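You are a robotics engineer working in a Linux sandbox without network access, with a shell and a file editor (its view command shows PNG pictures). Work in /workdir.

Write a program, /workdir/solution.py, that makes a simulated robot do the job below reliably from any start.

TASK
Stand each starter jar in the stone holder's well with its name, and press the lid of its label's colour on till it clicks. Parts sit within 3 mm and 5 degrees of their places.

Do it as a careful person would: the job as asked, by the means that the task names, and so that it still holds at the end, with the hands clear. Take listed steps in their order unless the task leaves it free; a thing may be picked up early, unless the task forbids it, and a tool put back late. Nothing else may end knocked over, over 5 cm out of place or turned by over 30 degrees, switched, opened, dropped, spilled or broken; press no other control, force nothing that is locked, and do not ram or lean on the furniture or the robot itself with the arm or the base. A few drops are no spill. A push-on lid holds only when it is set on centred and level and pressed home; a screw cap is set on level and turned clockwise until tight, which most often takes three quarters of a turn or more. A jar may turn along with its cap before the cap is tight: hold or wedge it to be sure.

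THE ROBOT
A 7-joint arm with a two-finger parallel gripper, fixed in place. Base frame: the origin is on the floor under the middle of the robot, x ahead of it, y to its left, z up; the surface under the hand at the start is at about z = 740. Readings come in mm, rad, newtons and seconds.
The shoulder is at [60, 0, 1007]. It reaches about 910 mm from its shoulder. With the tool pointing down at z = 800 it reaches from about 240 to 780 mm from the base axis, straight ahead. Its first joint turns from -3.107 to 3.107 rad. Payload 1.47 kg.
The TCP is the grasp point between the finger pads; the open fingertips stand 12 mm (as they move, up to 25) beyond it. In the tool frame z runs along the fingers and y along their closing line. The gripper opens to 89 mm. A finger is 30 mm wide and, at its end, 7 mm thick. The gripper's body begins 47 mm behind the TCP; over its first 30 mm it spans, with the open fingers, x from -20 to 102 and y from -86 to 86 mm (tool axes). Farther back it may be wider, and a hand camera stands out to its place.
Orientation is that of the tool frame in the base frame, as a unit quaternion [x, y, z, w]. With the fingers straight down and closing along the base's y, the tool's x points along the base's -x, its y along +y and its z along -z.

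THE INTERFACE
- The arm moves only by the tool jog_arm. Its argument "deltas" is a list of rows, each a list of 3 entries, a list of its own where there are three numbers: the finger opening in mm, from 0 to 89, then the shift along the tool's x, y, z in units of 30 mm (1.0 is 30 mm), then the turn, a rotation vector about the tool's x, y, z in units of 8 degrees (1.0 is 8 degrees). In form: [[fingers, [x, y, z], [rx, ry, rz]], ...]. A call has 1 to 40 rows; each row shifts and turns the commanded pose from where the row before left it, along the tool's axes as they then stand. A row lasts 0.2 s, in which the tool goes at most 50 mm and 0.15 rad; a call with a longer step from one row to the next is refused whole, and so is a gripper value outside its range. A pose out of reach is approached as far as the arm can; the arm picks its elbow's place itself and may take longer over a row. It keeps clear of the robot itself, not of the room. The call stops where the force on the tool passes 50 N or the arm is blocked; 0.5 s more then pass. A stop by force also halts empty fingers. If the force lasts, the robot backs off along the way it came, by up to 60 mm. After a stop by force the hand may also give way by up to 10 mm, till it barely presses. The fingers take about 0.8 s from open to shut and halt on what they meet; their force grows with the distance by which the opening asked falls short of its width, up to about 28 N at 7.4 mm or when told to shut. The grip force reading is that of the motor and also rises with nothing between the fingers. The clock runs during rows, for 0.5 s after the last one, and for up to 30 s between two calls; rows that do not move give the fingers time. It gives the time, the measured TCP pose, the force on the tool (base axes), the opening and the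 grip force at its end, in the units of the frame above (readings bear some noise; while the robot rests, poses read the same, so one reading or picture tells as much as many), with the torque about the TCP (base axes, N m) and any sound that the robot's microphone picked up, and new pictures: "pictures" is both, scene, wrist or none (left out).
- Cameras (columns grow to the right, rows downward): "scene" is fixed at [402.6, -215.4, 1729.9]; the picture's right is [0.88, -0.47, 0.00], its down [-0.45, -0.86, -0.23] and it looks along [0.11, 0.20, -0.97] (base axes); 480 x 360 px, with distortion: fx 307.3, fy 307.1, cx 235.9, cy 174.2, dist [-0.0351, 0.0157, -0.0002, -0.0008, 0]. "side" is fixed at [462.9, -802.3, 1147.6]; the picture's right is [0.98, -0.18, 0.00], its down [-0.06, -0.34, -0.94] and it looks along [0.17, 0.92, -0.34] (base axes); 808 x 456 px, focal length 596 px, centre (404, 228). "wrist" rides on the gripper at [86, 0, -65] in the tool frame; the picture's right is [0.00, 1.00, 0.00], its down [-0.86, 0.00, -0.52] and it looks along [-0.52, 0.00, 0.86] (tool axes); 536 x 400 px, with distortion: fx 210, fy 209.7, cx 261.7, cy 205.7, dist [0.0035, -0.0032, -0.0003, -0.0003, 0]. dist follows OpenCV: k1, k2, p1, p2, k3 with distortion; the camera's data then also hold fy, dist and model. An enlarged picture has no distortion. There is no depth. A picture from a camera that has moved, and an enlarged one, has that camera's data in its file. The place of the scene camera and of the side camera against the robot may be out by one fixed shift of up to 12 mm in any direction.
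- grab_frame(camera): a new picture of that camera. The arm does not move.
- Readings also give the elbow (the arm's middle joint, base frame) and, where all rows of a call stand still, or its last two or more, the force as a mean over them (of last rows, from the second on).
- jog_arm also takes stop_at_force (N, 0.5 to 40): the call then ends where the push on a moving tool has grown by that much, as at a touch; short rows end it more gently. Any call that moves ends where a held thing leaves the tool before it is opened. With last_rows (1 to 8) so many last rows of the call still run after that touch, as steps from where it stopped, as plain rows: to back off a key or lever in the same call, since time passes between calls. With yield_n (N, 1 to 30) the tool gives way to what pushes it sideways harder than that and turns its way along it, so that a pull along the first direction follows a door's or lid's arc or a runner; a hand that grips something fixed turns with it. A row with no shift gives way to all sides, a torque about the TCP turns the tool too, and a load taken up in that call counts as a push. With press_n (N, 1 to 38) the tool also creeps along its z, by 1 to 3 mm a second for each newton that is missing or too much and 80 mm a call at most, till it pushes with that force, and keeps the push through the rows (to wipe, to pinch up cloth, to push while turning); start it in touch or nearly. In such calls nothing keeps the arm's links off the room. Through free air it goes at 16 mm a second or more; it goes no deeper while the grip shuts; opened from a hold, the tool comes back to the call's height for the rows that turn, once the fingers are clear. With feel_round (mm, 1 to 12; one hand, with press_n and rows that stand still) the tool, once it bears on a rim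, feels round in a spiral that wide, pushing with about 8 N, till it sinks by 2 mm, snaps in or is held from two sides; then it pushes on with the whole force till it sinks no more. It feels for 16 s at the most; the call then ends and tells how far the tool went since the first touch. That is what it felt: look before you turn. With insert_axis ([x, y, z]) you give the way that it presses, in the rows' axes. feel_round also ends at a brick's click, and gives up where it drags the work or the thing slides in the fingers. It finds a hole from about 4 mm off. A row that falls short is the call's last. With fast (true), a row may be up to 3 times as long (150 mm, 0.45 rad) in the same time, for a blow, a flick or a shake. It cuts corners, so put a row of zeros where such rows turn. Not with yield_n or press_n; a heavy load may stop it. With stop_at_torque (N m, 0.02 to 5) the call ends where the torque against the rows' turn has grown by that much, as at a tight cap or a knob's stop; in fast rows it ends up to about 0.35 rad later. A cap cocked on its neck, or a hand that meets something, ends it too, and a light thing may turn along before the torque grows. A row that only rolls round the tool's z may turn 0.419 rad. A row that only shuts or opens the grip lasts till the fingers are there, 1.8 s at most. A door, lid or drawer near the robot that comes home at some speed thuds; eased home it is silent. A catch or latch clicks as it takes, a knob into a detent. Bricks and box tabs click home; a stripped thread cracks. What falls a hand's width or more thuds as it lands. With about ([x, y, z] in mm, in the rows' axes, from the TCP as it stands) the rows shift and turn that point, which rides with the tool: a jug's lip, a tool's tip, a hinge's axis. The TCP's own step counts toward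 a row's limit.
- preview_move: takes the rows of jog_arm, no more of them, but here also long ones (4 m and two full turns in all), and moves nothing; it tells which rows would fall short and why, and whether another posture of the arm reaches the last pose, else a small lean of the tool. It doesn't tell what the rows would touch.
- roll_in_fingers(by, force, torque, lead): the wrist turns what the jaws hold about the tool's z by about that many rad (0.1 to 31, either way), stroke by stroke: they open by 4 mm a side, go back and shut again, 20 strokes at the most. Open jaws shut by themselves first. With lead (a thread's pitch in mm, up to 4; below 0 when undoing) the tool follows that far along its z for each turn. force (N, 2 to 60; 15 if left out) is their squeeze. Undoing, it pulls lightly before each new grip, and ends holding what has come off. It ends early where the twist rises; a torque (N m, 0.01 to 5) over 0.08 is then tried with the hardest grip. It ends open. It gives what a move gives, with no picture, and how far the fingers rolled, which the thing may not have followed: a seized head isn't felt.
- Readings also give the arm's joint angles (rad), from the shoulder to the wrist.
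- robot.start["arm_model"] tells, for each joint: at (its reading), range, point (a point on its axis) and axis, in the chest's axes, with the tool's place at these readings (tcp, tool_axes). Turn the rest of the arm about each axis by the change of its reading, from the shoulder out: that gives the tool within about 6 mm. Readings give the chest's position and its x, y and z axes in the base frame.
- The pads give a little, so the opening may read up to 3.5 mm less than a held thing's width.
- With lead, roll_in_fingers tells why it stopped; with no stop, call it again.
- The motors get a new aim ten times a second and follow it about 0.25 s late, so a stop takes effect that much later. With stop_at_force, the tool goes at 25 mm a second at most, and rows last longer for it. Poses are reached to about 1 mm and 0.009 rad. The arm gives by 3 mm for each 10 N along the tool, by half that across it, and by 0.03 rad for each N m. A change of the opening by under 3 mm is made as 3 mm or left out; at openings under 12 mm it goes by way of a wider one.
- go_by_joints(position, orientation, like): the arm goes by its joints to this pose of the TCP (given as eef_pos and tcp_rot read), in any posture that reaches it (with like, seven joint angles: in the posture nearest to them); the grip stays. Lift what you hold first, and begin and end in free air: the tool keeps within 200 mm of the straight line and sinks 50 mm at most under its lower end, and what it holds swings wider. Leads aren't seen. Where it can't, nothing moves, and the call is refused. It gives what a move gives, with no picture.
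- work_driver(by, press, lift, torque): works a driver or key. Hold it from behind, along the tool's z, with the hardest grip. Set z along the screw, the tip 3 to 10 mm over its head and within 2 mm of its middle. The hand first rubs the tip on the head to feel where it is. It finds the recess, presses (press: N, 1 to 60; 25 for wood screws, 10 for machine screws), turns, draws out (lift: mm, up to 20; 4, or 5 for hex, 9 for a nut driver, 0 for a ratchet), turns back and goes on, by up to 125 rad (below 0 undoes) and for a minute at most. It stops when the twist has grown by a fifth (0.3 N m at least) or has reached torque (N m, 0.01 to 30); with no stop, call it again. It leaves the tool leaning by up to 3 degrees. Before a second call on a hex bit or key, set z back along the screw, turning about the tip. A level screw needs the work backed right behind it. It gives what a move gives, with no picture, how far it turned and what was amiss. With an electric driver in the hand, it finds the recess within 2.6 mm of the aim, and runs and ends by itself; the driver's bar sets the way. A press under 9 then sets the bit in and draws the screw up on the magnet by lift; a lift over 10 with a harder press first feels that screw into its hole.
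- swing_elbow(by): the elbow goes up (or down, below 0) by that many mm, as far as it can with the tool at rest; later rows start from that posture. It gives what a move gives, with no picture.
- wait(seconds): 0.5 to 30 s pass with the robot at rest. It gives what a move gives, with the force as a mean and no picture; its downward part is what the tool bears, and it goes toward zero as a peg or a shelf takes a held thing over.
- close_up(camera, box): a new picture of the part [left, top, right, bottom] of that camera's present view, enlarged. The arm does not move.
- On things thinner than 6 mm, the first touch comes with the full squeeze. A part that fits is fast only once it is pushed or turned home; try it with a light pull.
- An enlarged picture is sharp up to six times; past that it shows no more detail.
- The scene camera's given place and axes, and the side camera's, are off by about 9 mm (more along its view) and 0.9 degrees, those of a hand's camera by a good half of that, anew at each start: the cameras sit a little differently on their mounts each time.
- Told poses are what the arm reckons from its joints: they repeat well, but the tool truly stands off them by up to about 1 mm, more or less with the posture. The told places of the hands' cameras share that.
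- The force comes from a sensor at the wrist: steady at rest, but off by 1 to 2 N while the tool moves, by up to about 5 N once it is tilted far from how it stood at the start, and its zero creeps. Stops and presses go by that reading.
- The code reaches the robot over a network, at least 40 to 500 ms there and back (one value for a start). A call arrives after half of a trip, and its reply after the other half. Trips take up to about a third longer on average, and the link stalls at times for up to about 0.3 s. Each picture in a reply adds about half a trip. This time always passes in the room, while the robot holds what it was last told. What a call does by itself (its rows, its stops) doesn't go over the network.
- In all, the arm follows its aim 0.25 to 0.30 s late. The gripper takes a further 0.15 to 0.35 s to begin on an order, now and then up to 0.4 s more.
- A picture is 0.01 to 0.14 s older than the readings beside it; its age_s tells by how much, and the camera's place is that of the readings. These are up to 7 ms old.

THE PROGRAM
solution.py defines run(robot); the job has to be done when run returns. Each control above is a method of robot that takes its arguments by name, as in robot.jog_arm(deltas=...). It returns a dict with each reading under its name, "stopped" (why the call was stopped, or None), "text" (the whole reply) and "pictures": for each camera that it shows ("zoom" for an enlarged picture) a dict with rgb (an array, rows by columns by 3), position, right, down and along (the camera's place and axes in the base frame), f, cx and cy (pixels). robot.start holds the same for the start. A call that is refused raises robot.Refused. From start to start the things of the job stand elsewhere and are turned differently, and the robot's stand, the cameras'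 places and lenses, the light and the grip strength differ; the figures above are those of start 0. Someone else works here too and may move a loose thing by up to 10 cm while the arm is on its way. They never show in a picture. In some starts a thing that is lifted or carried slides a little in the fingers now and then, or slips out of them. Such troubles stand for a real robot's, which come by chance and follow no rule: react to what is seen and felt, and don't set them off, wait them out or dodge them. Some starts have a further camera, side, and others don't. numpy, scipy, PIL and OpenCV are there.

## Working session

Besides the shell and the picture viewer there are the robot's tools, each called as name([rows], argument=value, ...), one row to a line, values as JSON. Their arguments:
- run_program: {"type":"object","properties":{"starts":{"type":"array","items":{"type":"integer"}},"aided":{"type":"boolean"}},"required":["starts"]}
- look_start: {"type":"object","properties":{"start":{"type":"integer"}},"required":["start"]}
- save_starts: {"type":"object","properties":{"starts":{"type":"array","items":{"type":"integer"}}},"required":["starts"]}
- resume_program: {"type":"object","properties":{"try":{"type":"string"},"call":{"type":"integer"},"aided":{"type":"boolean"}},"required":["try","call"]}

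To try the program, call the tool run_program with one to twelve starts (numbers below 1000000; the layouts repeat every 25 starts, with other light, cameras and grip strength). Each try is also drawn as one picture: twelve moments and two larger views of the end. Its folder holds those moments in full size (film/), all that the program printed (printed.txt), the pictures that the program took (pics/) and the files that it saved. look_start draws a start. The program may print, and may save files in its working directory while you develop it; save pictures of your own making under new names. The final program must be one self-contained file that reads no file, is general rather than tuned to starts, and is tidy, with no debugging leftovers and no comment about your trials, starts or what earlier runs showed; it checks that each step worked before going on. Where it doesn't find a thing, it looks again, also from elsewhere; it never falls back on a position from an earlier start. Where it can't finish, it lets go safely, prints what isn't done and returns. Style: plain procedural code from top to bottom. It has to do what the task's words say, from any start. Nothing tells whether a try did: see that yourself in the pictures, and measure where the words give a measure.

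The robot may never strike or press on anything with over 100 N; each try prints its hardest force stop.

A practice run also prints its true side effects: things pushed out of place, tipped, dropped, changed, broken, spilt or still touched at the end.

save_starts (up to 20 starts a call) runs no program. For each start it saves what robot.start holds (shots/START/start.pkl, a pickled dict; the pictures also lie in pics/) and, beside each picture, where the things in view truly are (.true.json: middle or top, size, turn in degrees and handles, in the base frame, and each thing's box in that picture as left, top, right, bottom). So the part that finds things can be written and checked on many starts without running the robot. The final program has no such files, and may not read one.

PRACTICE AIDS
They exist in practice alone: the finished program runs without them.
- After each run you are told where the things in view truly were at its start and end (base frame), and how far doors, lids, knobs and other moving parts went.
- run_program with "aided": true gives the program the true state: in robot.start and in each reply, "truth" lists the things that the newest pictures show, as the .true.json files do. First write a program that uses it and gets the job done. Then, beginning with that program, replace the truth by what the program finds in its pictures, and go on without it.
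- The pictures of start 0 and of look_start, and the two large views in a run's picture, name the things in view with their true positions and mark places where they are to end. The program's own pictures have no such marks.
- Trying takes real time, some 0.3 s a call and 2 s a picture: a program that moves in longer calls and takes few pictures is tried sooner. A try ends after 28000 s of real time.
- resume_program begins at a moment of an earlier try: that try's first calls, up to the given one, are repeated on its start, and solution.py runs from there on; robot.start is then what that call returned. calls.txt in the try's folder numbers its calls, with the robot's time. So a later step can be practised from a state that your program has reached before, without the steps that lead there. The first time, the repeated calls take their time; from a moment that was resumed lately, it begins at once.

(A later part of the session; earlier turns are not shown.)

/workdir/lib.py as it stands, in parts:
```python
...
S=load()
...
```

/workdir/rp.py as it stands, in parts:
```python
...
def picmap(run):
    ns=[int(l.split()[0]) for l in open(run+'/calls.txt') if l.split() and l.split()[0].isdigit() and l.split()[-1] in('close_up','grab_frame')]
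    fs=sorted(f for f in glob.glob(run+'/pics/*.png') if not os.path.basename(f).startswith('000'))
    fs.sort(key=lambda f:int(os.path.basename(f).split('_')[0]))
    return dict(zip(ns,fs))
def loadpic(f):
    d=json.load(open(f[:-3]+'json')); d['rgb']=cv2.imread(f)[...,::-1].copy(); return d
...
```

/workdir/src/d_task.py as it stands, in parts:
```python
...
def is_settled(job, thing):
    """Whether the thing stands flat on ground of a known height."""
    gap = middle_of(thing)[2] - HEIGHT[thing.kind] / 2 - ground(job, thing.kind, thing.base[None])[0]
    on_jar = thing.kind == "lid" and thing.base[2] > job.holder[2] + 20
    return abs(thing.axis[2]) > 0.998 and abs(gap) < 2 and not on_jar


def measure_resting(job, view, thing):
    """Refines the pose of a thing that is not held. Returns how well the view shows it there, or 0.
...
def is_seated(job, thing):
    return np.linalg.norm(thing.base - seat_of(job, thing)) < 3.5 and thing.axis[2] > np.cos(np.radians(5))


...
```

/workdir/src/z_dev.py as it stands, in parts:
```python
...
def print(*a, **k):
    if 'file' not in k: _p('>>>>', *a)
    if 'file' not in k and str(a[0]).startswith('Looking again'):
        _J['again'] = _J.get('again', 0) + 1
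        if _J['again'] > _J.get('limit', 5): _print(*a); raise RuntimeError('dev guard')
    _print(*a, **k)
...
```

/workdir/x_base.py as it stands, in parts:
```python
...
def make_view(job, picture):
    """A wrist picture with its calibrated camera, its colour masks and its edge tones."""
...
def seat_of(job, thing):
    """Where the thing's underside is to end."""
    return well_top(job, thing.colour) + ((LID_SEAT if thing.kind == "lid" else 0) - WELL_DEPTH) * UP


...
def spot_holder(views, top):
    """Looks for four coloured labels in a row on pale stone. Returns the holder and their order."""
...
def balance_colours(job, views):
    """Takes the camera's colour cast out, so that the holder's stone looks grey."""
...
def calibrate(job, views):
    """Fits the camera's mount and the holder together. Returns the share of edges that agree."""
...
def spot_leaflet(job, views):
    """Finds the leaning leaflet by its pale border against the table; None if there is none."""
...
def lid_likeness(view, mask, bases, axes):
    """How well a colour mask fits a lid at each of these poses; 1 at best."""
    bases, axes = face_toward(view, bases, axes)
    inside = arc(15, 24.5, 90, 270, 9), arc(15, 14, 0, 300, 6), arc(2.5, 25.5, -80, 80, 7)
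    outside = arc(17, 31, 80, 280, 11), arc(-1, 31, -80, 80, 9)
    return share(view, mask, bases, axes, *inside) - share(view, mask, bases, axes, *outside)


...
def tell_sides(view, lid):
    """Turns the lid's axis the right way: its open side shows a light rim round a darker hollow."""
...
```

run_program(starts=[21013,32114,43215,54316,65417,76518,87619,98720,109821,210922,321023,432124], aided=false)

```text
start 21013: the program ran to its end; ended at 305 s after 178 calls; force stops 0; side effects: none; picture: runs/036_start21013/film.png
truly, at the start (base frame, mm): jar holder middle [680.0, -50.0, 756.0], turned -90.0 degrees; rye starter jar middle [770.0, -313.0, 781.0], turned 147.0 degrees; wheat starter jar middle [623.0, -407.0, 781.0], turned 104.0 degrees; spelt starter jar middle [687.0, 211.0, 781.0], turned 130.0 degrees; barley starter jar middle [651.0, 323.0, 781.0], turned -148.0 degrees; red lid middle [525.0, -57.0, 748.0], turned -105.0 degrees; yellow lid middle [792.0, 141.0, 748.0], turned -76.0 degrees; green lid middle [782.0, 33.0, 748.0], turned -174.0 degrees; blue lid middle [543.0, -224.0, 748.0], turned -14.0 degrees
truly, at the end (base frame, mm): jar holder middle [680.0, -50.0, 756.0], turned -90.0 degrees; rye starter jar middle [691.0, 73.0, 793.0], turned 177.0 degrees; wheat starter jar middle [691.0, -9.0, 793.0], turned -172.0 degrees; spelt starter jar middle [691.0, -92.0, 793.0], turned 64.0 degrees; barley starter jar middle [692.0, -173.0, 793.0], turned 128.0 degrees; red lid middle [691.0, 73.0, 830.0], turned -42.0 degrees; yellow lid middle [691.0, -9.0, 830.0], turned -29.0 degrees; green lid middle [691.0, -92.0, 830.0], turned 107.0 degrees; blue lid middle [692.0, -173.0, 830.0], turned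 -45.0 degrees
Looking again: the fingers did not get round the yellow lid.
All jars stand in their wells with their lids on.

start 32114: the program ran to its end; ended at 325 s after 178 calls; force stops 0; side effects: none; picture: runs/036_start32114/film.png
truly, at the start (base frame, mm): jar holder middle [443.0, 22.0, 756.0], turned -26.0 degrees; rye starter jar middle [529.0, -164.0, 781.0], turned -108.0 degrees; wheat starter jar middle [681.0, -122.0, 781.0], turned 136.0 degrees; spelt starter jar middle [451.0, 240.0, 781.0], turned 137.0 degrees; barley starter jar middle [615.0, 204.0, 781.0], turned 84.0 degrees; red lid middle [741.0, 21.0, 748.0], turned -26.0 degrees; yellow lid middle [720.0, 151.0, 748.0], turned 10.0 degrees; green lid middle [704.0, -260.0, 748.0], turned 3.0 degrees; blue lid middle [848.0, -181.0, 748.0], turned 94.0 degrees
truly, at the end (base frame, mm): jar holder middle [443.0, 22.0, 756.0], turned -26.0 degrees; rye starter jar middle [336.0, 87.0, 793.0], turned 48.0 degrees; wheat starter jar middle [410.0, 51.0, 793.0], turned 155.0 degrees; spelt starter jar middle [484.0, 15.0, 793.0], turned 108.0 degrees; barley starter jar middle [557.0, -21.0, 793.0], turned 62.0 degrees; red lid middle [336.0, 87.0, 830.0], turned 108.0 degrees; yellow lid middle [410.0, 51.0, 830.0], turned 4.0 degrees; green lid middle [484.0, 15.0, 830.0], turned 28.0 degrees; blue lid middle [557.0, -21.0, 830.0], turned 109.0 degrees
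All jars stand in their wells with their lids on.

start 43215: the program ran to its end; ended at 296 s after 172 calls; force stops 0; side effects: none; picture: runs/036_start43215/film.png
truly, at the start (base frame, mm): jar holder middle [658.0, -92.0, 756.0], turned -96.0 degrees; rye starter jar middle [774.0, -331.0, 781.0], turned -128.0 degrees; wheat starter jar middle [528.0, -321.0, 781.0], turned -74.0 degrees; spelt starter jar middle [732.0, 338.0, 781.0], turned 39.0 degrees; barley starter jar middle [739.0, 207.0, 781.0], turned -163.0 degrees; red lid middle [608.0, 153.0, 748.0], turned -108.0 degrees; yellow lid middle [515.0, -5.0, 748.0], turned -5.0 degrees; green lid middle [784.0, -157.0, 748.0], turned -89.0 degrees; blue lid middle [489.0, -141.0, 748.0], turned 139.0 degrees
truly, at the end (base frame, mm): jar holder middle [658.0, -92.0, 756.0], turned -96.0 degrees; rye starter jar middle [681.0, 29.0, 793.0], turned -100.0 degrees; wheat starter jar middle [673.0, -53.0, 793.0], turned 5.0 degrees; spelt starter jar middle [666.0, -133.0, 793.0], turned -51.0 degrees; barley starter jar middle [658.0, -215.0, 793.0], turned 119.0 degrees; red lid middle [681.0, 29.0, 830.0], turned -101.0 degrees; yellow lid middle [673.0, -53.0, 830.0], turned 49.0 degrees; green lid middle [666.0, -133.0, 830.0], turned -110.0 degrees; blue lid middle [658.0, -215.0, 830.0], turned 97.0 degrees
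All jars stand in their wells with their lids on.

start 54316: the program ran to its end; ended at 300 s after 161 calls; force stops 0; side effects: none; picture: runs/036_start54316/film.png
truly, at the start (base frame, mm): jar holder middle [723.0, -89.0, 756.0], turned 100.0 degrees; rye starter jar middle [487.0, -270.0, 781.0], turned 59.0 degrees; wheat starter jar middle [578.0, -229.0, 781.0], turned -120.0 degrees; spelt starter jar middle [622.0, 164.0, 781.0], turned 82.0 degrees; barley starter jar middle [676.0, 260.0, 781.0], turned 58.0 degrees; red lid middle [419.0, -39.0, 748.0], turned -83.0 degrees; yellow lid middle [572.0, 61.0, 748.0], turned 19.0 degrees; green lid middle [710.0, -381.0, 748.0], turned 114.0 degrees; blue lid middle [461.0, -141.0, 748.0], turned 34.0 degrees
truly, at the end (base frame, mm): jar holder middle [723.0, -89.0, 756.0], turned 100.0 degrees; rye starter jar middle [733.0, -213.0, 793.0], turned 63.0 degrees; wheat starter jar middle [718.0, -132.0, 793.0], turned -139.0 degrees; spelt starter jar middle [703.0, -51.0, 793.0], turned 20.0 degrees; barley starter jar middle [688.0, 30.0, 793.0], turned 7.0 degrees; red lid middle [733.0, -213.0, 830.0], turned -125.0 degrees; yellow lid middle [718.0, -132.0, 830.0], turned -50.0 degrees; green lid middle [703.0, -51.0, 830.0], turned 91.0 degrees; blue lid middle [688.0, 30.0, 830.0], turned 7.0 degrees
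All jars stand in their wells with their lids on.

start 65417: the program ran to its end; ended at 326 s after 178 calls; force stops 0; side effects: none; picture: runs/036_start65417/film.png
truly, at the start (base frame, mm): jar holder middle [680.0, 0.0, 756.0], turned -90.0 degrees; rye starter jar middle [454.0, -194.0, 781.0], turned -94.0 degrees; wheat starter jar middle [761.0, -281.0, 781.0], turned 85.0 degrees; spelt starter jar middle [493.0, 25.0, 781.0], turned 90.0 degrees; barley starter jar middle [515.0, 302.0, 781.0], turned 177.0 degrees; red lid middle [623.0, 252.0, 748.0], turned -122.0 degrees; yellow lid middle [594.0, 421.0, 748.0], turned -32.0 degrees; green lid middle [783.0, -68.0, 748.0], turned -98.0 degrees; blue lid middle [562.0, -187.0, 748.0], turned -78.0 degrees
truly, at the end (base frame, mm): jar holder middle [680.0, 0.0, 756.0], turned -90.0 degrees; rye starter jar middle [691.0, 122.0, 793.0], turned -57.0 degrees; wheat starter jar middle [691.0, 40.0, 793.0], turned 160.0 degrees; spelt starter jar middle [692.0, -40.0, 793.0], turned 33.0 degrees; barley starter jar middle [692.0, -122.0, 793.0], turned 93.0 degrees; red lid middle [691.0, 122.0, 830.0], turned -96.0 degrees; yellow lid middle [691.0, 40.0, 830.0], turned -18.0 degrees; green lid middle [692.0, -40.0, 830.0], turned -176.0 degrees; blue lid middle [692.0, -122.0, 830.0], turned -109.0 degrees
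All jars stand in their wells with their lids on.

start 76518: the program ran to its end; ended at 359 s after 200 calls; force stops 0; side effects: none; picture: runs/036_start76518/film.png
truly, at the start (base frame, mm): jar holder middle [569.0, -124.0, 756.0], turned -3.0 degrees; rye starter jar middle [686.0, -374.0, 781.0], turned 138.0 degrees; wheat starter jar middle [594.0, -346.0, 781.0], turned -142.0 degrees; spelt starter jar middle [610.0, 36.0, 781.0], turned 48.0 degrees; barley starter jar middle [596.0, 209.0, 781.0], turned 82.0 degrees; red lid middle [430.0, 82.0, 748.0], turned 170.0 degrees; yellow lid middle [753.0, 65.0, 748.0], turned -13.0 degrees; green lid middle [499.0, -511.0, 748.0], turned 146.0 degrees; blue lid middle [496.0, -307.0, 748.0], turned 133.0 degrees
truly, at the end (base frame, mm): jar holder middle [569.0, -124.0, 756.0], turned -3.0 degrees; rye starter jar middle [446.0, -104.0, 793.0], turned 154.0 degrees; wheat starter jar middle [528.0, -109.0, 793.0], turned -121.0 degrees; spelt starter jar middle [609.0, -114.0, 793.0], turned 32.0 degrees; barley starter jar middle [691.0, -119.0, 793.0], turned 51.0 degrees; red lid middle [446.0, -104.0, 830.0], turned 143.0 degrees; yellow lid middle [528.0, -109.0, 830.0], turned -30.0 degrees; green lid middle [609.0, -114.0, 830.0], turned -180.0 degrees; blue lid middle [691.0, -119.0, 830.0], turned 158.0 degrees
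All jars stand in their wells with their lids on.

start 87619: the program ran to its end; ended at 343 s after 177 calls; force stops 0; side effects: none; picture: runs/036_start87619/film.png
truly, at the start (base frame, mm): jar holder middle [742.0, 44.0, 756.0], turned -88.0 degrees; rye starter jar middle [447.0, -112.0, 781.0], turned -86.0 degrees; wheat starter jar middle [445.0, 8.0, 781.0], turned -113.0 degrees; spelt starter jar middle [526.0, 77.0, 781.0], turned -176.0 degrees; barley starter jar middle [573.0, 178.0, 781.0], turned -172.0 degrees; red lid middle [682.0, 343.0, 748.0], turned 5.0 degrees; yellow lid middle [564.0, 285.0, 748.0], turned -28.0 degrees; green lid middle [686.0, -238.0, 748.0], turned 77.0 degrees; blue lid middle [608.0, -45.0, 748.0], turned -11.0 degrees
truly, at the end (base frame, mm): jar holder middle [742.0, 44.0, 756.0], turned -88.0 degrees; rye starter jar middle [750.0, 167.0, 793.0], turned -74.0 degrees; wheat starter jar middle [754.0, 86.0, 793.0], turned -57.0 degrees; spelt starter jar middle [755.0, 3.0, 793.0], turned -135.0 degrees; barley starter jar middle [757.0, -78.0, 793.0], turned 123.0 degrees; red lid middle [750.0, 167.0, 830.0], turned 30.0 degrees; yellow lid middle [754.0, 86.0, 830.0], turned -1.0 degrees; green lid middle [755.0, 3.0, 830.0], turned 49.0 degrees; blue lid middle [757.0, -78.0, 830.0], turned -52.0 degrees
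Looking again: the fingers did not get round the rye jar.
All jars stand in their wells with their lids on.

start 98720: the program ran to its end; ended at 347 s after 177 calls; force stops 0; side effects: none; picture: runs/036_start98720/film.png
truly, at the start (base frame, mm): jar holder middle [714.0, -80.0, 756.0], turned 92.0 degrees; rye starter jar middle [501.0, -202.0, 781.0], turned -91.0 degrees; wheat starter jar middle [826.0, -390.0, 781.0], turned -32.0 degrees; spelt starter jar middle [622.0, 220.0, 781.0], turned 68.0 degrees; barley starter jar middle [603.0, 359.0, 781.0], turned 14.0 degrees; red lid middle [473.0, 34.0, 748.0], turned 114.0 degrees; yellow lid middle [470.0, 154.0, 748.0], turned 6.0 degrees; green lid middle [575.0, -118.0, 748.0], turned 116.0 degrees; blue lid middle [617.0, -423.0, 748.0], turned 20.0 degrees
truly, at the end (base frame, mm): jar holder middle [714.0, -80.0, 756.0], turned 92.0 degrees; rye starter jar middle [705.0, -204.0, 793.0], turned -85.0 degrees; wheat starter jar middle [703.0, -121.0, 793.0], turned -5.0 degrees; spelt starter jar middle [700.0, -39.0, 793.0], turned -6.0 degrees; barley starter jar middle [696.0, 42.0, 793.0], turned 34.0 degrees; red lid middle [705.0, -204.0, 830.0], turned 60.0 degrees; yellow lid middle [703.0, -121.0, 830.0], turned -63.0 degrees; green lid middle [700.0, -39.0, 830.0], turned 116.0 degrees; blue lid middle [696.0, 42.0, 830.0], turned 121.0 degrees
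All jars stand in their wells with their lids on.

start 109821: the program ran to its end; ended at 324 s after 212 calls; force stops 0; side effects: none; picture: runs/036_start109821/film.png
truly, at the start (base frame, mm): jar holder middle [601.0, -173.0, 756.0], turned 159.0 degrees; rye starter jar middle [530.0, -471.0, 781.0], turned 6.0 degrees; wheat starter jar middle [535.0, -347.0, 781.0], turned -166.0 degrees; spelt starter jar middle [649.0, 16.0, 781.0], turned -53.0 degrees; barley starter jar middle [494.0, 175.0, 781.0], turned 126.0 degrees; red lid middle [731.0, 156.0, 748.0], turned 76.0 degrees; yellow lid middle [760.0, 40.0, 748.0], turned -147.0 degrees; green lid middle [793.0, -399.0, 748.0], turned 79.0 degrees; blue lid middle [639.0, -340.0, 748.0], turned 117.0 degrees
truly, at the end (base frame, mm): jar holder middle [601.0, -173.0, 756.0], turned 159.0 degrees; rye starter jar middle [710.0, -229.0, 793.0], turned 31.0 degrees; wheat starter jar middle [634.0, -199.0, 793.0], turned -147.0 degrees; spelt starter jar middle [557.0, -169.0, 793.0], turned -72.0 degrees; barley starter jar middle [481.0, -140.0, 793.0], turned 85.0 degrees; red lid middle [710.0, -229.0, 830.0], turned 43.0 degrees; yellow lid middle [634.0, -199.0, 830.0], turned -169.0 degrees; green lid middle [557.0, -169.0, 830.0], turned 137.0 degrees; blue lid middle [481.0, -140.0, 830.0], turned 150.0 degrees
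All jars stand in their wells with their lids on.

start 210922: the program ran to its end; ended at 318 s after 201 calls; force stops 0; side effects: none; picture: runs/036_start210922/film.png
truly, at the start (base frame, mm): jar holder middle [643.0, -52.0, 756.0], turned -90.0 degrees; rye starter jar middle [765.0, -355.0, 781.0], turned -52.0 degrees; wheat starter jar middle [508.0, -125.0, 781.0], turned -47.0 degrees; spelt starter jar middle [610.0, 191.0, 781.0], turned 39.0 degrees; barley starter jar middle [511.0, 157.0, 781.0], turned 173.0 degrees; red lid middle [462.0, -1.0, 748.0], turned 137.0 degrees; yellow lid middle [790.0, 272.0, 748.0], turned 168.0 degrees; green lid middle [661.0, -380.0, 748.0], turned 71.0 degrees; blue lid middle [407.0, -252.0, 748.0], turned -169.0 degrees
truly, at the end (base frame, mm): jar holder middle [643.0, -52.0, 756.0], turned -90.0 degrees; rye starter jar middle [654.0, 71.0, 793.0], turned -18.0 degrees; wheat starter jar middle [654.0, -11.0, 793.0], turned 18.0 degrees; spelt starter jar middle [654.0, -92.0, 793.0], turned -29.0 degrees; barley starter jar middle [653.0, -175.0, 793.0], turned 98.0 degrees; red lid middle [654.0, 71.0, 830.0], turned -167.0 degrees; yellow lid middle [654.0, -11.0, 830.0], turned -153.0 degrees; green lid middle [654.0, -92.0, 830.0], turned 43.0 degrees; blue lid middle [653.0, -175.0, 830.0], turned 171.0 degrees
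Looking again: the yellow lid has not stayed on its seat.
All jars stand in their wells with their lids on.

start 321023: the program ran to its end; ended at 295 s after 171 calls; force stops 0; side effects: none; picture: runs/036_start321023/film.png
truly, at the start (base frame, mm): jar holder middle [703.0, 89.0, 756.0], turned -83.0 degrees; rye starter jar middle [553.0, -160.0, 781.0], turned 141.0 degrees; wheat starter jar middle [507.0, -277.0, 781.0], turned -144.0 degrees; spelt starter jar middle [526.0, 325.0, 781.0], turned 103.0 degrees; barley starter jar middle [771.0, 351.0, 781.0], turned -132.0 degrees; red lid middle [522.0, 71.0, 748.0], turned 149.0 degrees; yellow lid middle [532.0, 171.0, 748.0], turned 179.0 degrees; green lid middle [831.0, -202.0, 748.0], turned -155.0 degrees; blue lid middle [685.0, -283.0, 748.0], turned 66.0 degrees
truly, at the end (base frame, mm): jar holder middle [703.0, 89.0, 756.0], turned -83.0 degrees; rye starter jar middle [700.0, 212.0, 793.0], turned 177.0 degrees; wheat starter jar middle [709.0, 131.0, 793.0], turned -51.0 degrees; spelt starter jar middle [719.0, 49.0, 793.0], turned 121.0 degrees; barley starter jar middle [729.0, -31.0, 793.0], turned 152.0 degrees; red lid middle [700.0, 212.0, 830.0], turned -152.0 degrees; yellow lid middle [709.0, 131.0, 830.0], turned -139.0 degrees; green lid middle [719.0, 49.0, 830.0], turned -80.0 degrees; blue lid middle [729.0, -31.0, 830.0], turned 37.0 degrees
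All jars stand in their wells with their lids on.

start 432124: the program ran to its end; ended at 424 s after 210 calls; force stops 0; side effects: none; picture: runs/036_start432124/film.png
truly, at the start (base frame, mm): jar holder middle [659.0, 7.0, 756.0], turned -106.0 degrees; rye starter jar middle [511.0, -288.0, 781.0], turned -37.0 degrees; wheat starter jar middle [677.0, -305.0, 781.0], turned -124.0 degrees; spelt starter jar middle [519.0, 398.0, 781.0], turned 172.0 degrees; barley starter jar middle [676.0, 278.0, 781.0], turned 104.0 degrees; red lid middle [800.0, 385.0, 748.0], turned -151.0 degrees; yellow lid middle [798.0, 257.0, 748.0], turned -5.0 degrees; green lid middle [479.0, 77.0, 748.0], turned 160.0 degrees; blue lid middle [579.0, 254.0, 748.0], turned 35.0 degrees
truly, at the end (base frame, mm): jar holder middle [659.0, 7.0, 756.0], turned -106.0 degrees; rye starter jar middle [703.0, 122.0, 793.0], turned 3.0 degrees; wheat starter jar middle [681.0, 43.0, 793.0], turned -63.0 degrees; spelt starter jar middle [659.0, -35.0, 793.0], turned 168.0 degrees; barley starter jar middle [636.0, -114.0, 793.0], turned 119.0 degrees; red lid middle [703.0, 122.0, 830.0], turned -151.0 degrees; yellow lid middle [681.0, 43.0, 830.0], turned 53.0 degrees; green lid middle [659.0, -35.0, 830.0], turned -176.0 degrees; blue lid middle [636.0, -114.0, 830.0], turned 48.0 degrees
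Looking again: the red lid slipped out of the fingers.
Looking again: the yellow lid has not stayed on its seat.
All jars stand in their wells with their lids on.
```

```bash
cd /workdir && ls runs/036_start210922 runs/036_start210922/pics | head -60 | tr '\n' ' '; echo; cut -c1-170 runs/036_start210922/calls.txt | sed -n '105,175p'
```

```text
runs/036_start210922: calls.txt film film.png pics printed.txt solution.py  runs/036_start210922/pics: 000_scene.json 000_scene.png 000_side.json 000_side.png 000_wrist.json 000_wrist.png 003_wrist.json 003_wrist.png 006_wrist.json 006_wrist.png 008_wrist.json 008_wrist.png 010_wrist.json 010_wrist.png 013_wrist.json 013_wrist.png 015_zoom.json 015_zoom.png 018_zoom.json 018_zoom.png 020_zoom.json 020_zoom.png 023_zoom.json 023_zoom.png 027_zoom.json 027_zoom.png 032_zoom.json 032_zoom.png 034_zoom.json 034_zoom.png 039_zoom.json 039_zoom.png 041_zoom.json 041_zoom.png 045_zoom.json 045_zoom.png 050_zoom.json 050_zoom.png 052_zoom.json 052_zoom.png 054_zoom.json 054_zoom.png 056_zoom.json 056_zoom.png 058_zoom.json 058_zoom.png 060_zoom.json 060_zoom.png 065_zoom.json 065_zoom.png 068_zoom.json 
105 171.2 s jog_arm
106 172.6 s jog_arm
107 172.6 s close_up
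108 175.8 s jog_arm
109 175.8 s close_up
110 176.8 s jog_arm
111 181.6 s jog_arm
112 181.6 s close_up
113 183.8 s jog_arm
114 184.8 s jog_arm
115 192.8 s jog_arm
116 192.8 s close_up
117 193.8 s jog_arm
118 193.8 s close_up
119 195.3 s jog_arm
120 196.5 s jog_arm
121 196.6 s close_up
122 197.5 s jog_arm
123 197.6 s close_up
124 199.5 s jog_arm
125 201.7 s jog_arm
126 203.9 s jog_arm
127 205.1 s jog_arm
128 206.5 s jog_arm
129 206.6 s close_up
130 210.8 s jog_arm
131 212.1 s go_by_joints
132 213.1 s jog_arm
133 213.1 s grab_frame
134 215.7 s jog_arm
135 215.7 s grab_frame
136 218.3 s jog_arm
137 218.3 s grab_frame
138 220.6 s jog_arm
139 220.7 s grab_frame
140 223.8 s jog_arm
141 223.8 s grab_frame
142 230.4 s jog_arm
143 230.4 s close_up
144 231.6 s wait
145 232.4 s jog_arm
146 237.0 s jog_arm
147 237.1 s close_up
148 239.2 s jog_arm
149 240.1 s jog_arm
150 241.1 s wait
151 242.7 s jog_arm
152 244.3 s jog_arm
153 245.7 s jog_arm
154 245.7 s close_up
155 251.8 s jog_arm
156 251.9 s close_up
157 252.8 s jog_arm
158 257.4 s jog_arm
159 257.4 s close_up
160 259.6 s jog_arm
161 260.6 s jog_arm
162 267.7 s jog_arm
163 267.8 s close_up
164 268.7 s jog_arm
165 268.8 s close_up
166 269.6 s jog_arm
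167 269.7 s close_up
168 270.6 s jog_arm
169 270.6 s close_up
170 271.5 s jog_arm
171 271.6 s close_up
172 272.5 s jog_arm
173 272.6 s close_up
174 274.5 s jog_arm
175 276.7 s jog_arm
```

View /workdir/runs/036_start210922/film.png

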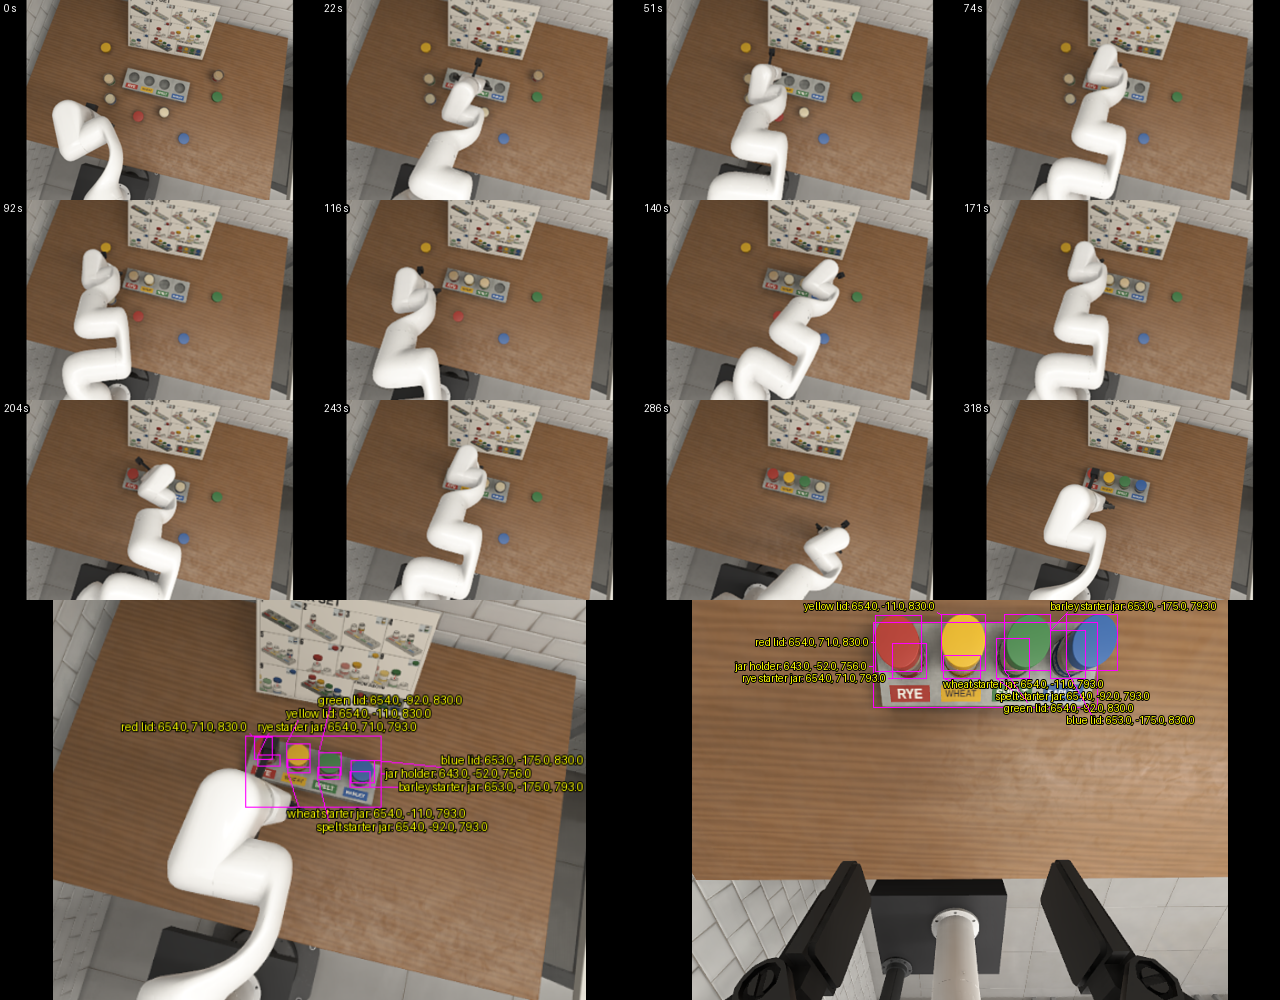

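```bash
cd /workdir && ls runs/036_start432124/pics | grep png | tr '\n' ' '; echo; cut -c1-60 runs/036_start432124/calls.txt | awk '{printf "%s:%s:%s ", $1,$2,substr($4,1,4)}' | cut -c1200-4000; echo; cat rp.py; cat lib.py
```

```text
000_scene.png 000_side.png 000_wrist.png 003_wrist.png 006_wrist.png 009_wrist.png 011_wrist.png 014_wrist.png 016_zoom.png 019_zoom.png 022_zoom.png 025_zoom.png 029_zoom.png 034_zoom.png 036_zoom.png 041_zoom.png 044_zoom.png 048_zoom.png 053_zoom.png 055_zoom.png 060_zoom.png 063_zoom.png 067_zoom.png 073_zoom.png 075_zoom.png 080_zoom.png 082_zoom.png 086_zoom.png 092_zoom.png 094_zoom.png 098_zoom.png 101_zoom.png 105_zoom.png 115_wrist.png 118_wrist.png 120_wrist.png 122_wrist.png 125_wrist.png 127_zoom.png 131_zoom.png 136_zoom.png 141_zoom.png 145_zoom.png 149_zoom.png 152_zoom.png 158_zoom.png 161_zoom.png 164_zoom.png 169_zoom.png 171_zoom.png 173_zoom.png 179_zoom.png 184_wrist.png 186_wrist.png 188_wrist.png 190_wrist.png 192_wrist.png 195_zoom.png 199_zoom.png 207_zoom.png 209_zoom.png 212_zoom.png 217_zoom.png 219_zoom.png 225_zoom.png 227_zoom.png 231_zoom.png 235_zoom.png 237_zoom.png 244_zoom.png 246_zoom.png 
188.7:jog_ 92:188.9:grab 93:191.8:jog_ 94:192.1:grab 95:194.9:jog_ 96:195.3:grab 97:197.8:jog_ 98:198.1:grab 99:201.5:jog_ 100:201.8:grab 101:211.5:jog_ 102:211.8:clos 103:213.2:jog_ 104:218.2:jog_ 105:218.5:clos 106:220.8:jog_ 107:221.8:jog_ 108:225.6:jog_ 109:225.8:clos 110:228.3:jog_ 111:230.1:jog_ 112:231.7:jog_ 113:235.1:jog_ 114:235.4:clos 115:236.6:jog_ 116:241.7:jog_ 117:241.9:clos 118:244.4:jog_ 119:245.7:jog_ 120:253.4:jog_ 121:253.7:clos 122:254.9:jog_ 123:255.2:clos 124:257.6:jog_ 125:260.0:jog_ 126:262.4:jog_ 127:264.1:jog_ 128:265.6:jog_ 129:266.0:clos 130:270.3:jog_ 131:270.6:clos 132:271.8:jog_ 133:276.6:jog_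 134:276.9:clos 135:279.2:jog_ 136:280.4:jog_ 137:287.5:jog_ 138:287.8:clos 139:289.1:jog_ 140:289.3:clos 141:290.6:jog_ 142:290.9:clos 143:293.2:jog_ 144:295.6:jog_ 145:298.0:jog_ 146:299.9:jog_ 147:301.5:jog_ 148:301.7:clos 149:306.0:jog_ 150:307.6:go_b 151:308.8:jog_ 152:309.1:grab 153:311.9:jog_ 154:312.2:grab 155:315.0:jog_ 156:315.4:grab 157:318.0:jog_ 158:318.3:grab 159:321.8:jog_ 160:322.1:grab 161:328.7:jog_ 162:329.0:clos 163:330.5:wait 164:331.7:jog_ 165:336.5:jog_ 166:336.9:clos 167:339.4:jog_ 168:340.4:jog_ 169:341.8:wait 170:343.6:jog_ 171:345.2:jog_ 172:346.8:jog_ 173:347.0:clos 174:350.6:jog_ 175:350.9:clos 176:352.0:jog_ 177:357.1:jog_ 178:357.4:clos 179:359.9:jog_ 180:360.9:jog_ 181:368.4:jog_ 182:368.7:clos 183:370.0:jog_ 184:370.2:clos 185:372.6:jog_ 186:375.0:jog_ 187:377.4:jog_ 188:379.0:jog_ 189:380.7:jog_ 190:381.0:clos 191:386.1:jog_ 192:386.4:clos 193:387.5:jog_ 194:392.5:jog_ 195:392.8:clos 196:395.3:jog_ 197:396.4:jog_ 198:405.4:jog_ 199:405.7:clos 200:407.0:jog_ 201:407.3:clos 202:409.8:jog_ 203:412.1:jog_ 204:414.6:jog_ 205:416.2:jog_ 206:417.8:jog_ 207:418.1:clos 208:421.1:jog_ 209:421.4:clos 210:424.0:jog_ 

import glob,json,cv2,numpy as np,os
def picmap(run):
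    ns=[int(l.split()[0]) for l in open(run+'/calls.txt') if l.split() and l.split()[0].isdigit() and l.split()[-1] in('close_up','grab_frame')]
    fs=sorted(f for f in glob.glob(run+'/pics/*.png') if not os.path.basename(f).startswith('000'))
    fs.sort(key=lambda f:int(os.path.basename(f).split('_')[0]))
    return dict(zip(ns,fs))
def loadpic(f):
    d=json.load(open(f[:-3]+'json')); d['rgb']=cv2.imread(f)[...,::-1].copy(); return d
if __name__=='__main__':
    import sys
    from mont import mont
    ims=[]
    for a in sys.argv[1:]:
        r,ns=a.split(':'); r=glob.glob('runs/'+r.replace('_','_start'))[0]; m=picmap(r)
        for n in ns.split(','):
            im=cv2.imread(m[int(n)]); s=min(530/im.shape[1],400/im.shape[0]); im=cv2.resize(im,None,fx=s,fy=s,interpolation=cv2.INTER_AREA)
            cv2.putText(im,a.split(':')[0]+' #'+n,(5,18),0,.55,(0,255,255),2); ims.append(im)
    mont(ims,min(3,len(ims)),'pics/a.png')
import importlib.util,os,pickle,sys,numpy as np,cv2
from types import SimpleNamespace as NS
sys.path.insert(0,'/workdir')
import rp
def load():
    src=''.join(open('/workdir/src/'+f).read() for f in('a_head.py','b_see.py','c_move.py','d_task.py'))
    import types; S=types.ModuleType('S'); exec(compile(src,'sol','exec'),S.__dict__); return S
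S=load()
np.set_printoptions(precision=2,suppress=True,linewidth=220)
class Run:
    def __init__(s,name):
        s.dir='/workdir/runs/'+name; s.rec=pickle.load(open(s.dir+'/rec.pkl','rb')); s.map=rp.picmap(s.dir)
        s.pics={r['n']:r for r in s.rec if r['what']=='pic'}; s.meas=[r for r in s.rec if r['what']=='meas']
    def job(s,n):
        r=s.pics[n]
        return NS(mount=r['mount'],gains=r['gains'],holder=r['holder'],leaflet=r['leaflet'],table=r['table'],slots=S.COLOURS,held=None,things={k:NS(**t) for k,t in r['things'].items()})
    def view(s,n): return S.make_view(s.job(n),rp.loadpic(s.map[n]))
```

```bash
cd /workdir && python3 rp.py 036_210922:123,129,143 036_432124:142,148,162
```

```text
(no output)
```

View /workdir/pics/a.png

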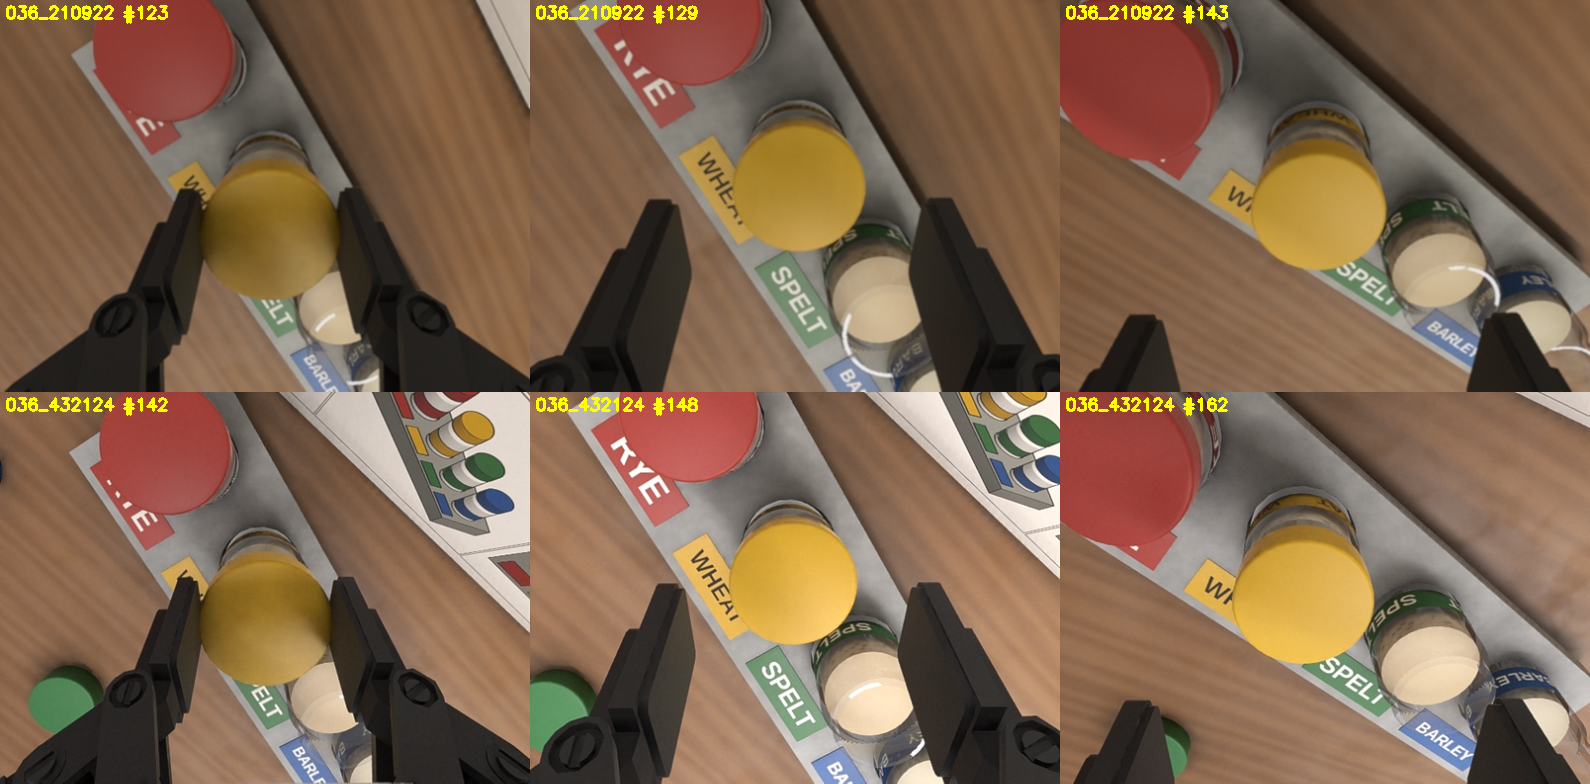

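```bash
cd /workdir && cat > t_replay.py <<'E'
from lib import *
import sys
def rebuild(run, nviews=5):
    m = rp.picmap('/workdir/runs/'+run); ns = sorted(m)
    lens = rp.loadpic(m[ns[0]])
    job = NS(lens=lens, mount=np.zeros(6), gains=np.ones(3), calibrated=False, table=740.0, holder=None, slots=S.COLOURS, leaflet=None, held=None)
    job.things = {(k, c): NS(kind=k, colour=c, base=None, axis=S.UP, placed=False, given_up=False, setbacks=0, dough=52.) for k in ('lid', 'jar') for c in S.COLOURS}
    views = [S.make_view(job, rp.loadpic(m[n])) for n in ns[:5]]
    job.holder, job.slots = S.spot_holder(views, 772.)
    S.balance_colours(job, views); S.calibrate(job, views); job.leaflet = S.spot_leaflet(job, views)
    views += [S.make_view(job, rp.loadpic(m[n])) for n in ns[5:8]]
    S.calibrate(job, views)
    return job, m
if __name__ == '__main__':
  for run, n in (('036_start210922', 129), ('036_start432124', 148)):
    job, m = rebuild(run)
    for c in S.COLOURS: job.things['jar', c].placed = True; job.things['jar', c].base = S.seat_of(job, job.things['jar', c])
    lid = job.things['lid', 'yellow']; seat = S.seat_of(job, lid)
    view = S.make_view(job, rp.loadpic(m[n]))
    fit = S.fit_outline
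    def f(*a):
        r = fit(*a); print('    fit', r[0], r[1]); return r
    S.fit_outline = f
    for d in ([0,0,0],[1,0,0],[-1,0,0],[0,1,0],[0,-1,0]):
        lid.base, lid.axis = seat + d, S.UP
        print(run, 'settled', S.is_settled(job, lid), S.measure_resting(job, view, lid), lid.base - seat, lid.axis, 'like', S.lid_likeness(view, view.masks['yellow'], seat, S.UP))
        S.tell_sides(view, lid); print('   sides', lid.axis, S.is_seated(job, lid))
    S.fit_outline = fit
E
python3 t_replay.py
```

```text
    fit [-2.36 -3.17 -2.85  0.13 -0.09 -0.    0.  ] [0.79 0.88]
036_start210922 settled False 0.8333333333333333 [-1.62 -2.13 -2.74] [-0.09 -0.13  0.99] like 0.75454545
   sides [-0.09 -0.13  0.99] False
    fit [-3.38 -3.16 -2.83  0.13 -0.09 -0.    0.  ] [0.77 0.88]
036_start210922 settled False 0.8229166666666667 [-1.63 -2.12 -2.73] [-0.09 -0.13  0.99] like 0.75454545
   sides [-0.09 -0.13  0.99] False
    fit [-1.35 -3.17 -2.8   0.13 -0.09 -0.    0.  ] [0.79 0.84]
036_start210922 settled False 0.8177083333333333 [-1.62 -2.1  -2.69] [-0.09 -0.13  0.99] like 0.75454545
   sides [-0.09 -0.13  0.99] False
    fit [-2.36 -4.16 -2.8   0.13 -0.09 -0.    0.  ] [0.79 0.84]
036_start210922 settled False 0.8177083333333333 [-1.61 -2.12 -2.7 ] [-0.09 -0.13  0.99] like 0.75454545
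   sides [-0.09 -0.13  0.99] False
    fit [-2.37 -2.12 -2.71  0.13 -0.09 -0.    0.  ] [0.77 0.88]
036_start210922 settled False 0.8229166666666667 [-1.64 -2.06 -2.6 ] [-0.09 -0.13  0.99] like 0.75454545
   sides [-0.09 -0.13  0.99] False
    fit [-1.87 -2.09 -2.38  0.05 -0.04  0.    0.  ] [0.85 0.28]
036_start432124 settled False 0.5677083333333333 [-1.55 -1.69 -2.37] [-0.04 -0.05  1.  ] like 0.6636364
   sides [-0.04 -0.05  1.  ] True
    fit [-2.35 -1.43 -1.41  0.02 -0.01  0.    0.  ] [0.94 0.25]
036_start432124 settled False 0.59375 [-1.26 -1.3  -1.41] [-0.01 -0.02  1.  ] like 0.6636364
   sides [-0.01 -0.02  1.  ] True
    fit [-0.63 -1.79 -1.86  0.04 -0.04  0.    0.  ] [0.9  0.25]
036_start432124 settled False 0.5729166666666667 [-1.35 -1.47 -1.84] [-0.04 -0.04  1.  ] like 0.6636364
   sides [-0.04 -0.04  1.  ] True
    fit [-1.32 -2.37 -1.3   0.01 -0.01  0.    0.  ] [0.96 0.22]
036_start432124 settled False 0.5885416666666667 [-1.23 -1.25 -1.3 ] [-0.01 -0.01  1.  ] like 0.6636364
   sides [-0.01 -0.01  1.  ] True
    fit [-1.95 -1.23 -2.54  0.06 -0.05  0.    0.  ] [0.83 0.34]
036_start432124 settled False 0.5885416666666667 [-1.59 -1.74 -2.51] [-0.05 -0.06  1.  ] like 0.6636364
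   sides [-0.05 -0.06  1.  ] True
```

```bash
cd /workdir && for r in 21013 87619; do echo $r; grep -n -B9 "go_by_joints" runs/036_start$r/calls.txt | tail -10 | cut -c1-40 | tr '\n' ';'; echo; done; grep -n -B12 "go_by_joints" runs/036_start432124/calls.txt | cut -c1-40 | tr '\n' ';'
```

```text
21013
101-101 173.6 s close_up;102-102 176.6 s jog_arm;103-103 176.7 s close_up;104-104 177.5 s jog_arm;105-105 182.3 s jog_arm;106-106 182.4 s close_up;107-107 183.4 s jog_arm;108-108 184.8 s jog_arm;109-109 190.3 s jog_arm;110:110 191.1 s go_by_joints;
87619
17-17 30.9 s close_up;18-18 39.3 s jog_arm;19-19 39.5 s close_up;20-20 40.7 s jog_arm;21-21 45.6 s jog_arm;22-22 45.9 s close_up;23-23 47.2 s jog_arm;24-24 48.9 s jog_arm;25-25 51.6 s jog_arm;26:26 53.0 s go_by_joints;
1:1 3.8 s go_by_joints;--;78-78 157.2 s close_up;79-79 163.3 s jog_arm;80-80 163.6 s close_up;81-81 164.8 s jog_arm;82-82 169.6 s jog_arm;83-83 169.9 s close_up;84-84 172.4 s jog_arm;85-85 173.6 s jog_arm;86-86 175.9 s jog_arm;87-87 177.7 s jog_arm;88-88 179.3 s jog_arm;89-89 185.6 s jog_arm;90:90 187.5 s go_by_joints;--;138-138 287.8 s close_up;139-139 289.1 s jog_arm;140-140 289.3 s close_up;141-141 290.6 s jog_arm;142-142 290.9 s close_up;143-143 293.2 s jog_arm;144-144 295.6 s jog_arm;145-145 298.0 s jog_arm;146-146 299.9 s jog_arm;147-147 301.5 s jog_arm;148-148 301.7 s close_up;149-149 306.0 s jog_arm;150:150 307.6 s go_by_joints;
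```

```bash
cd /workdir && python3 rp.py 036_21013:103,106 036_87619:19,22 036_432124:83,102,105,109,114
```

```text
(no output)
```

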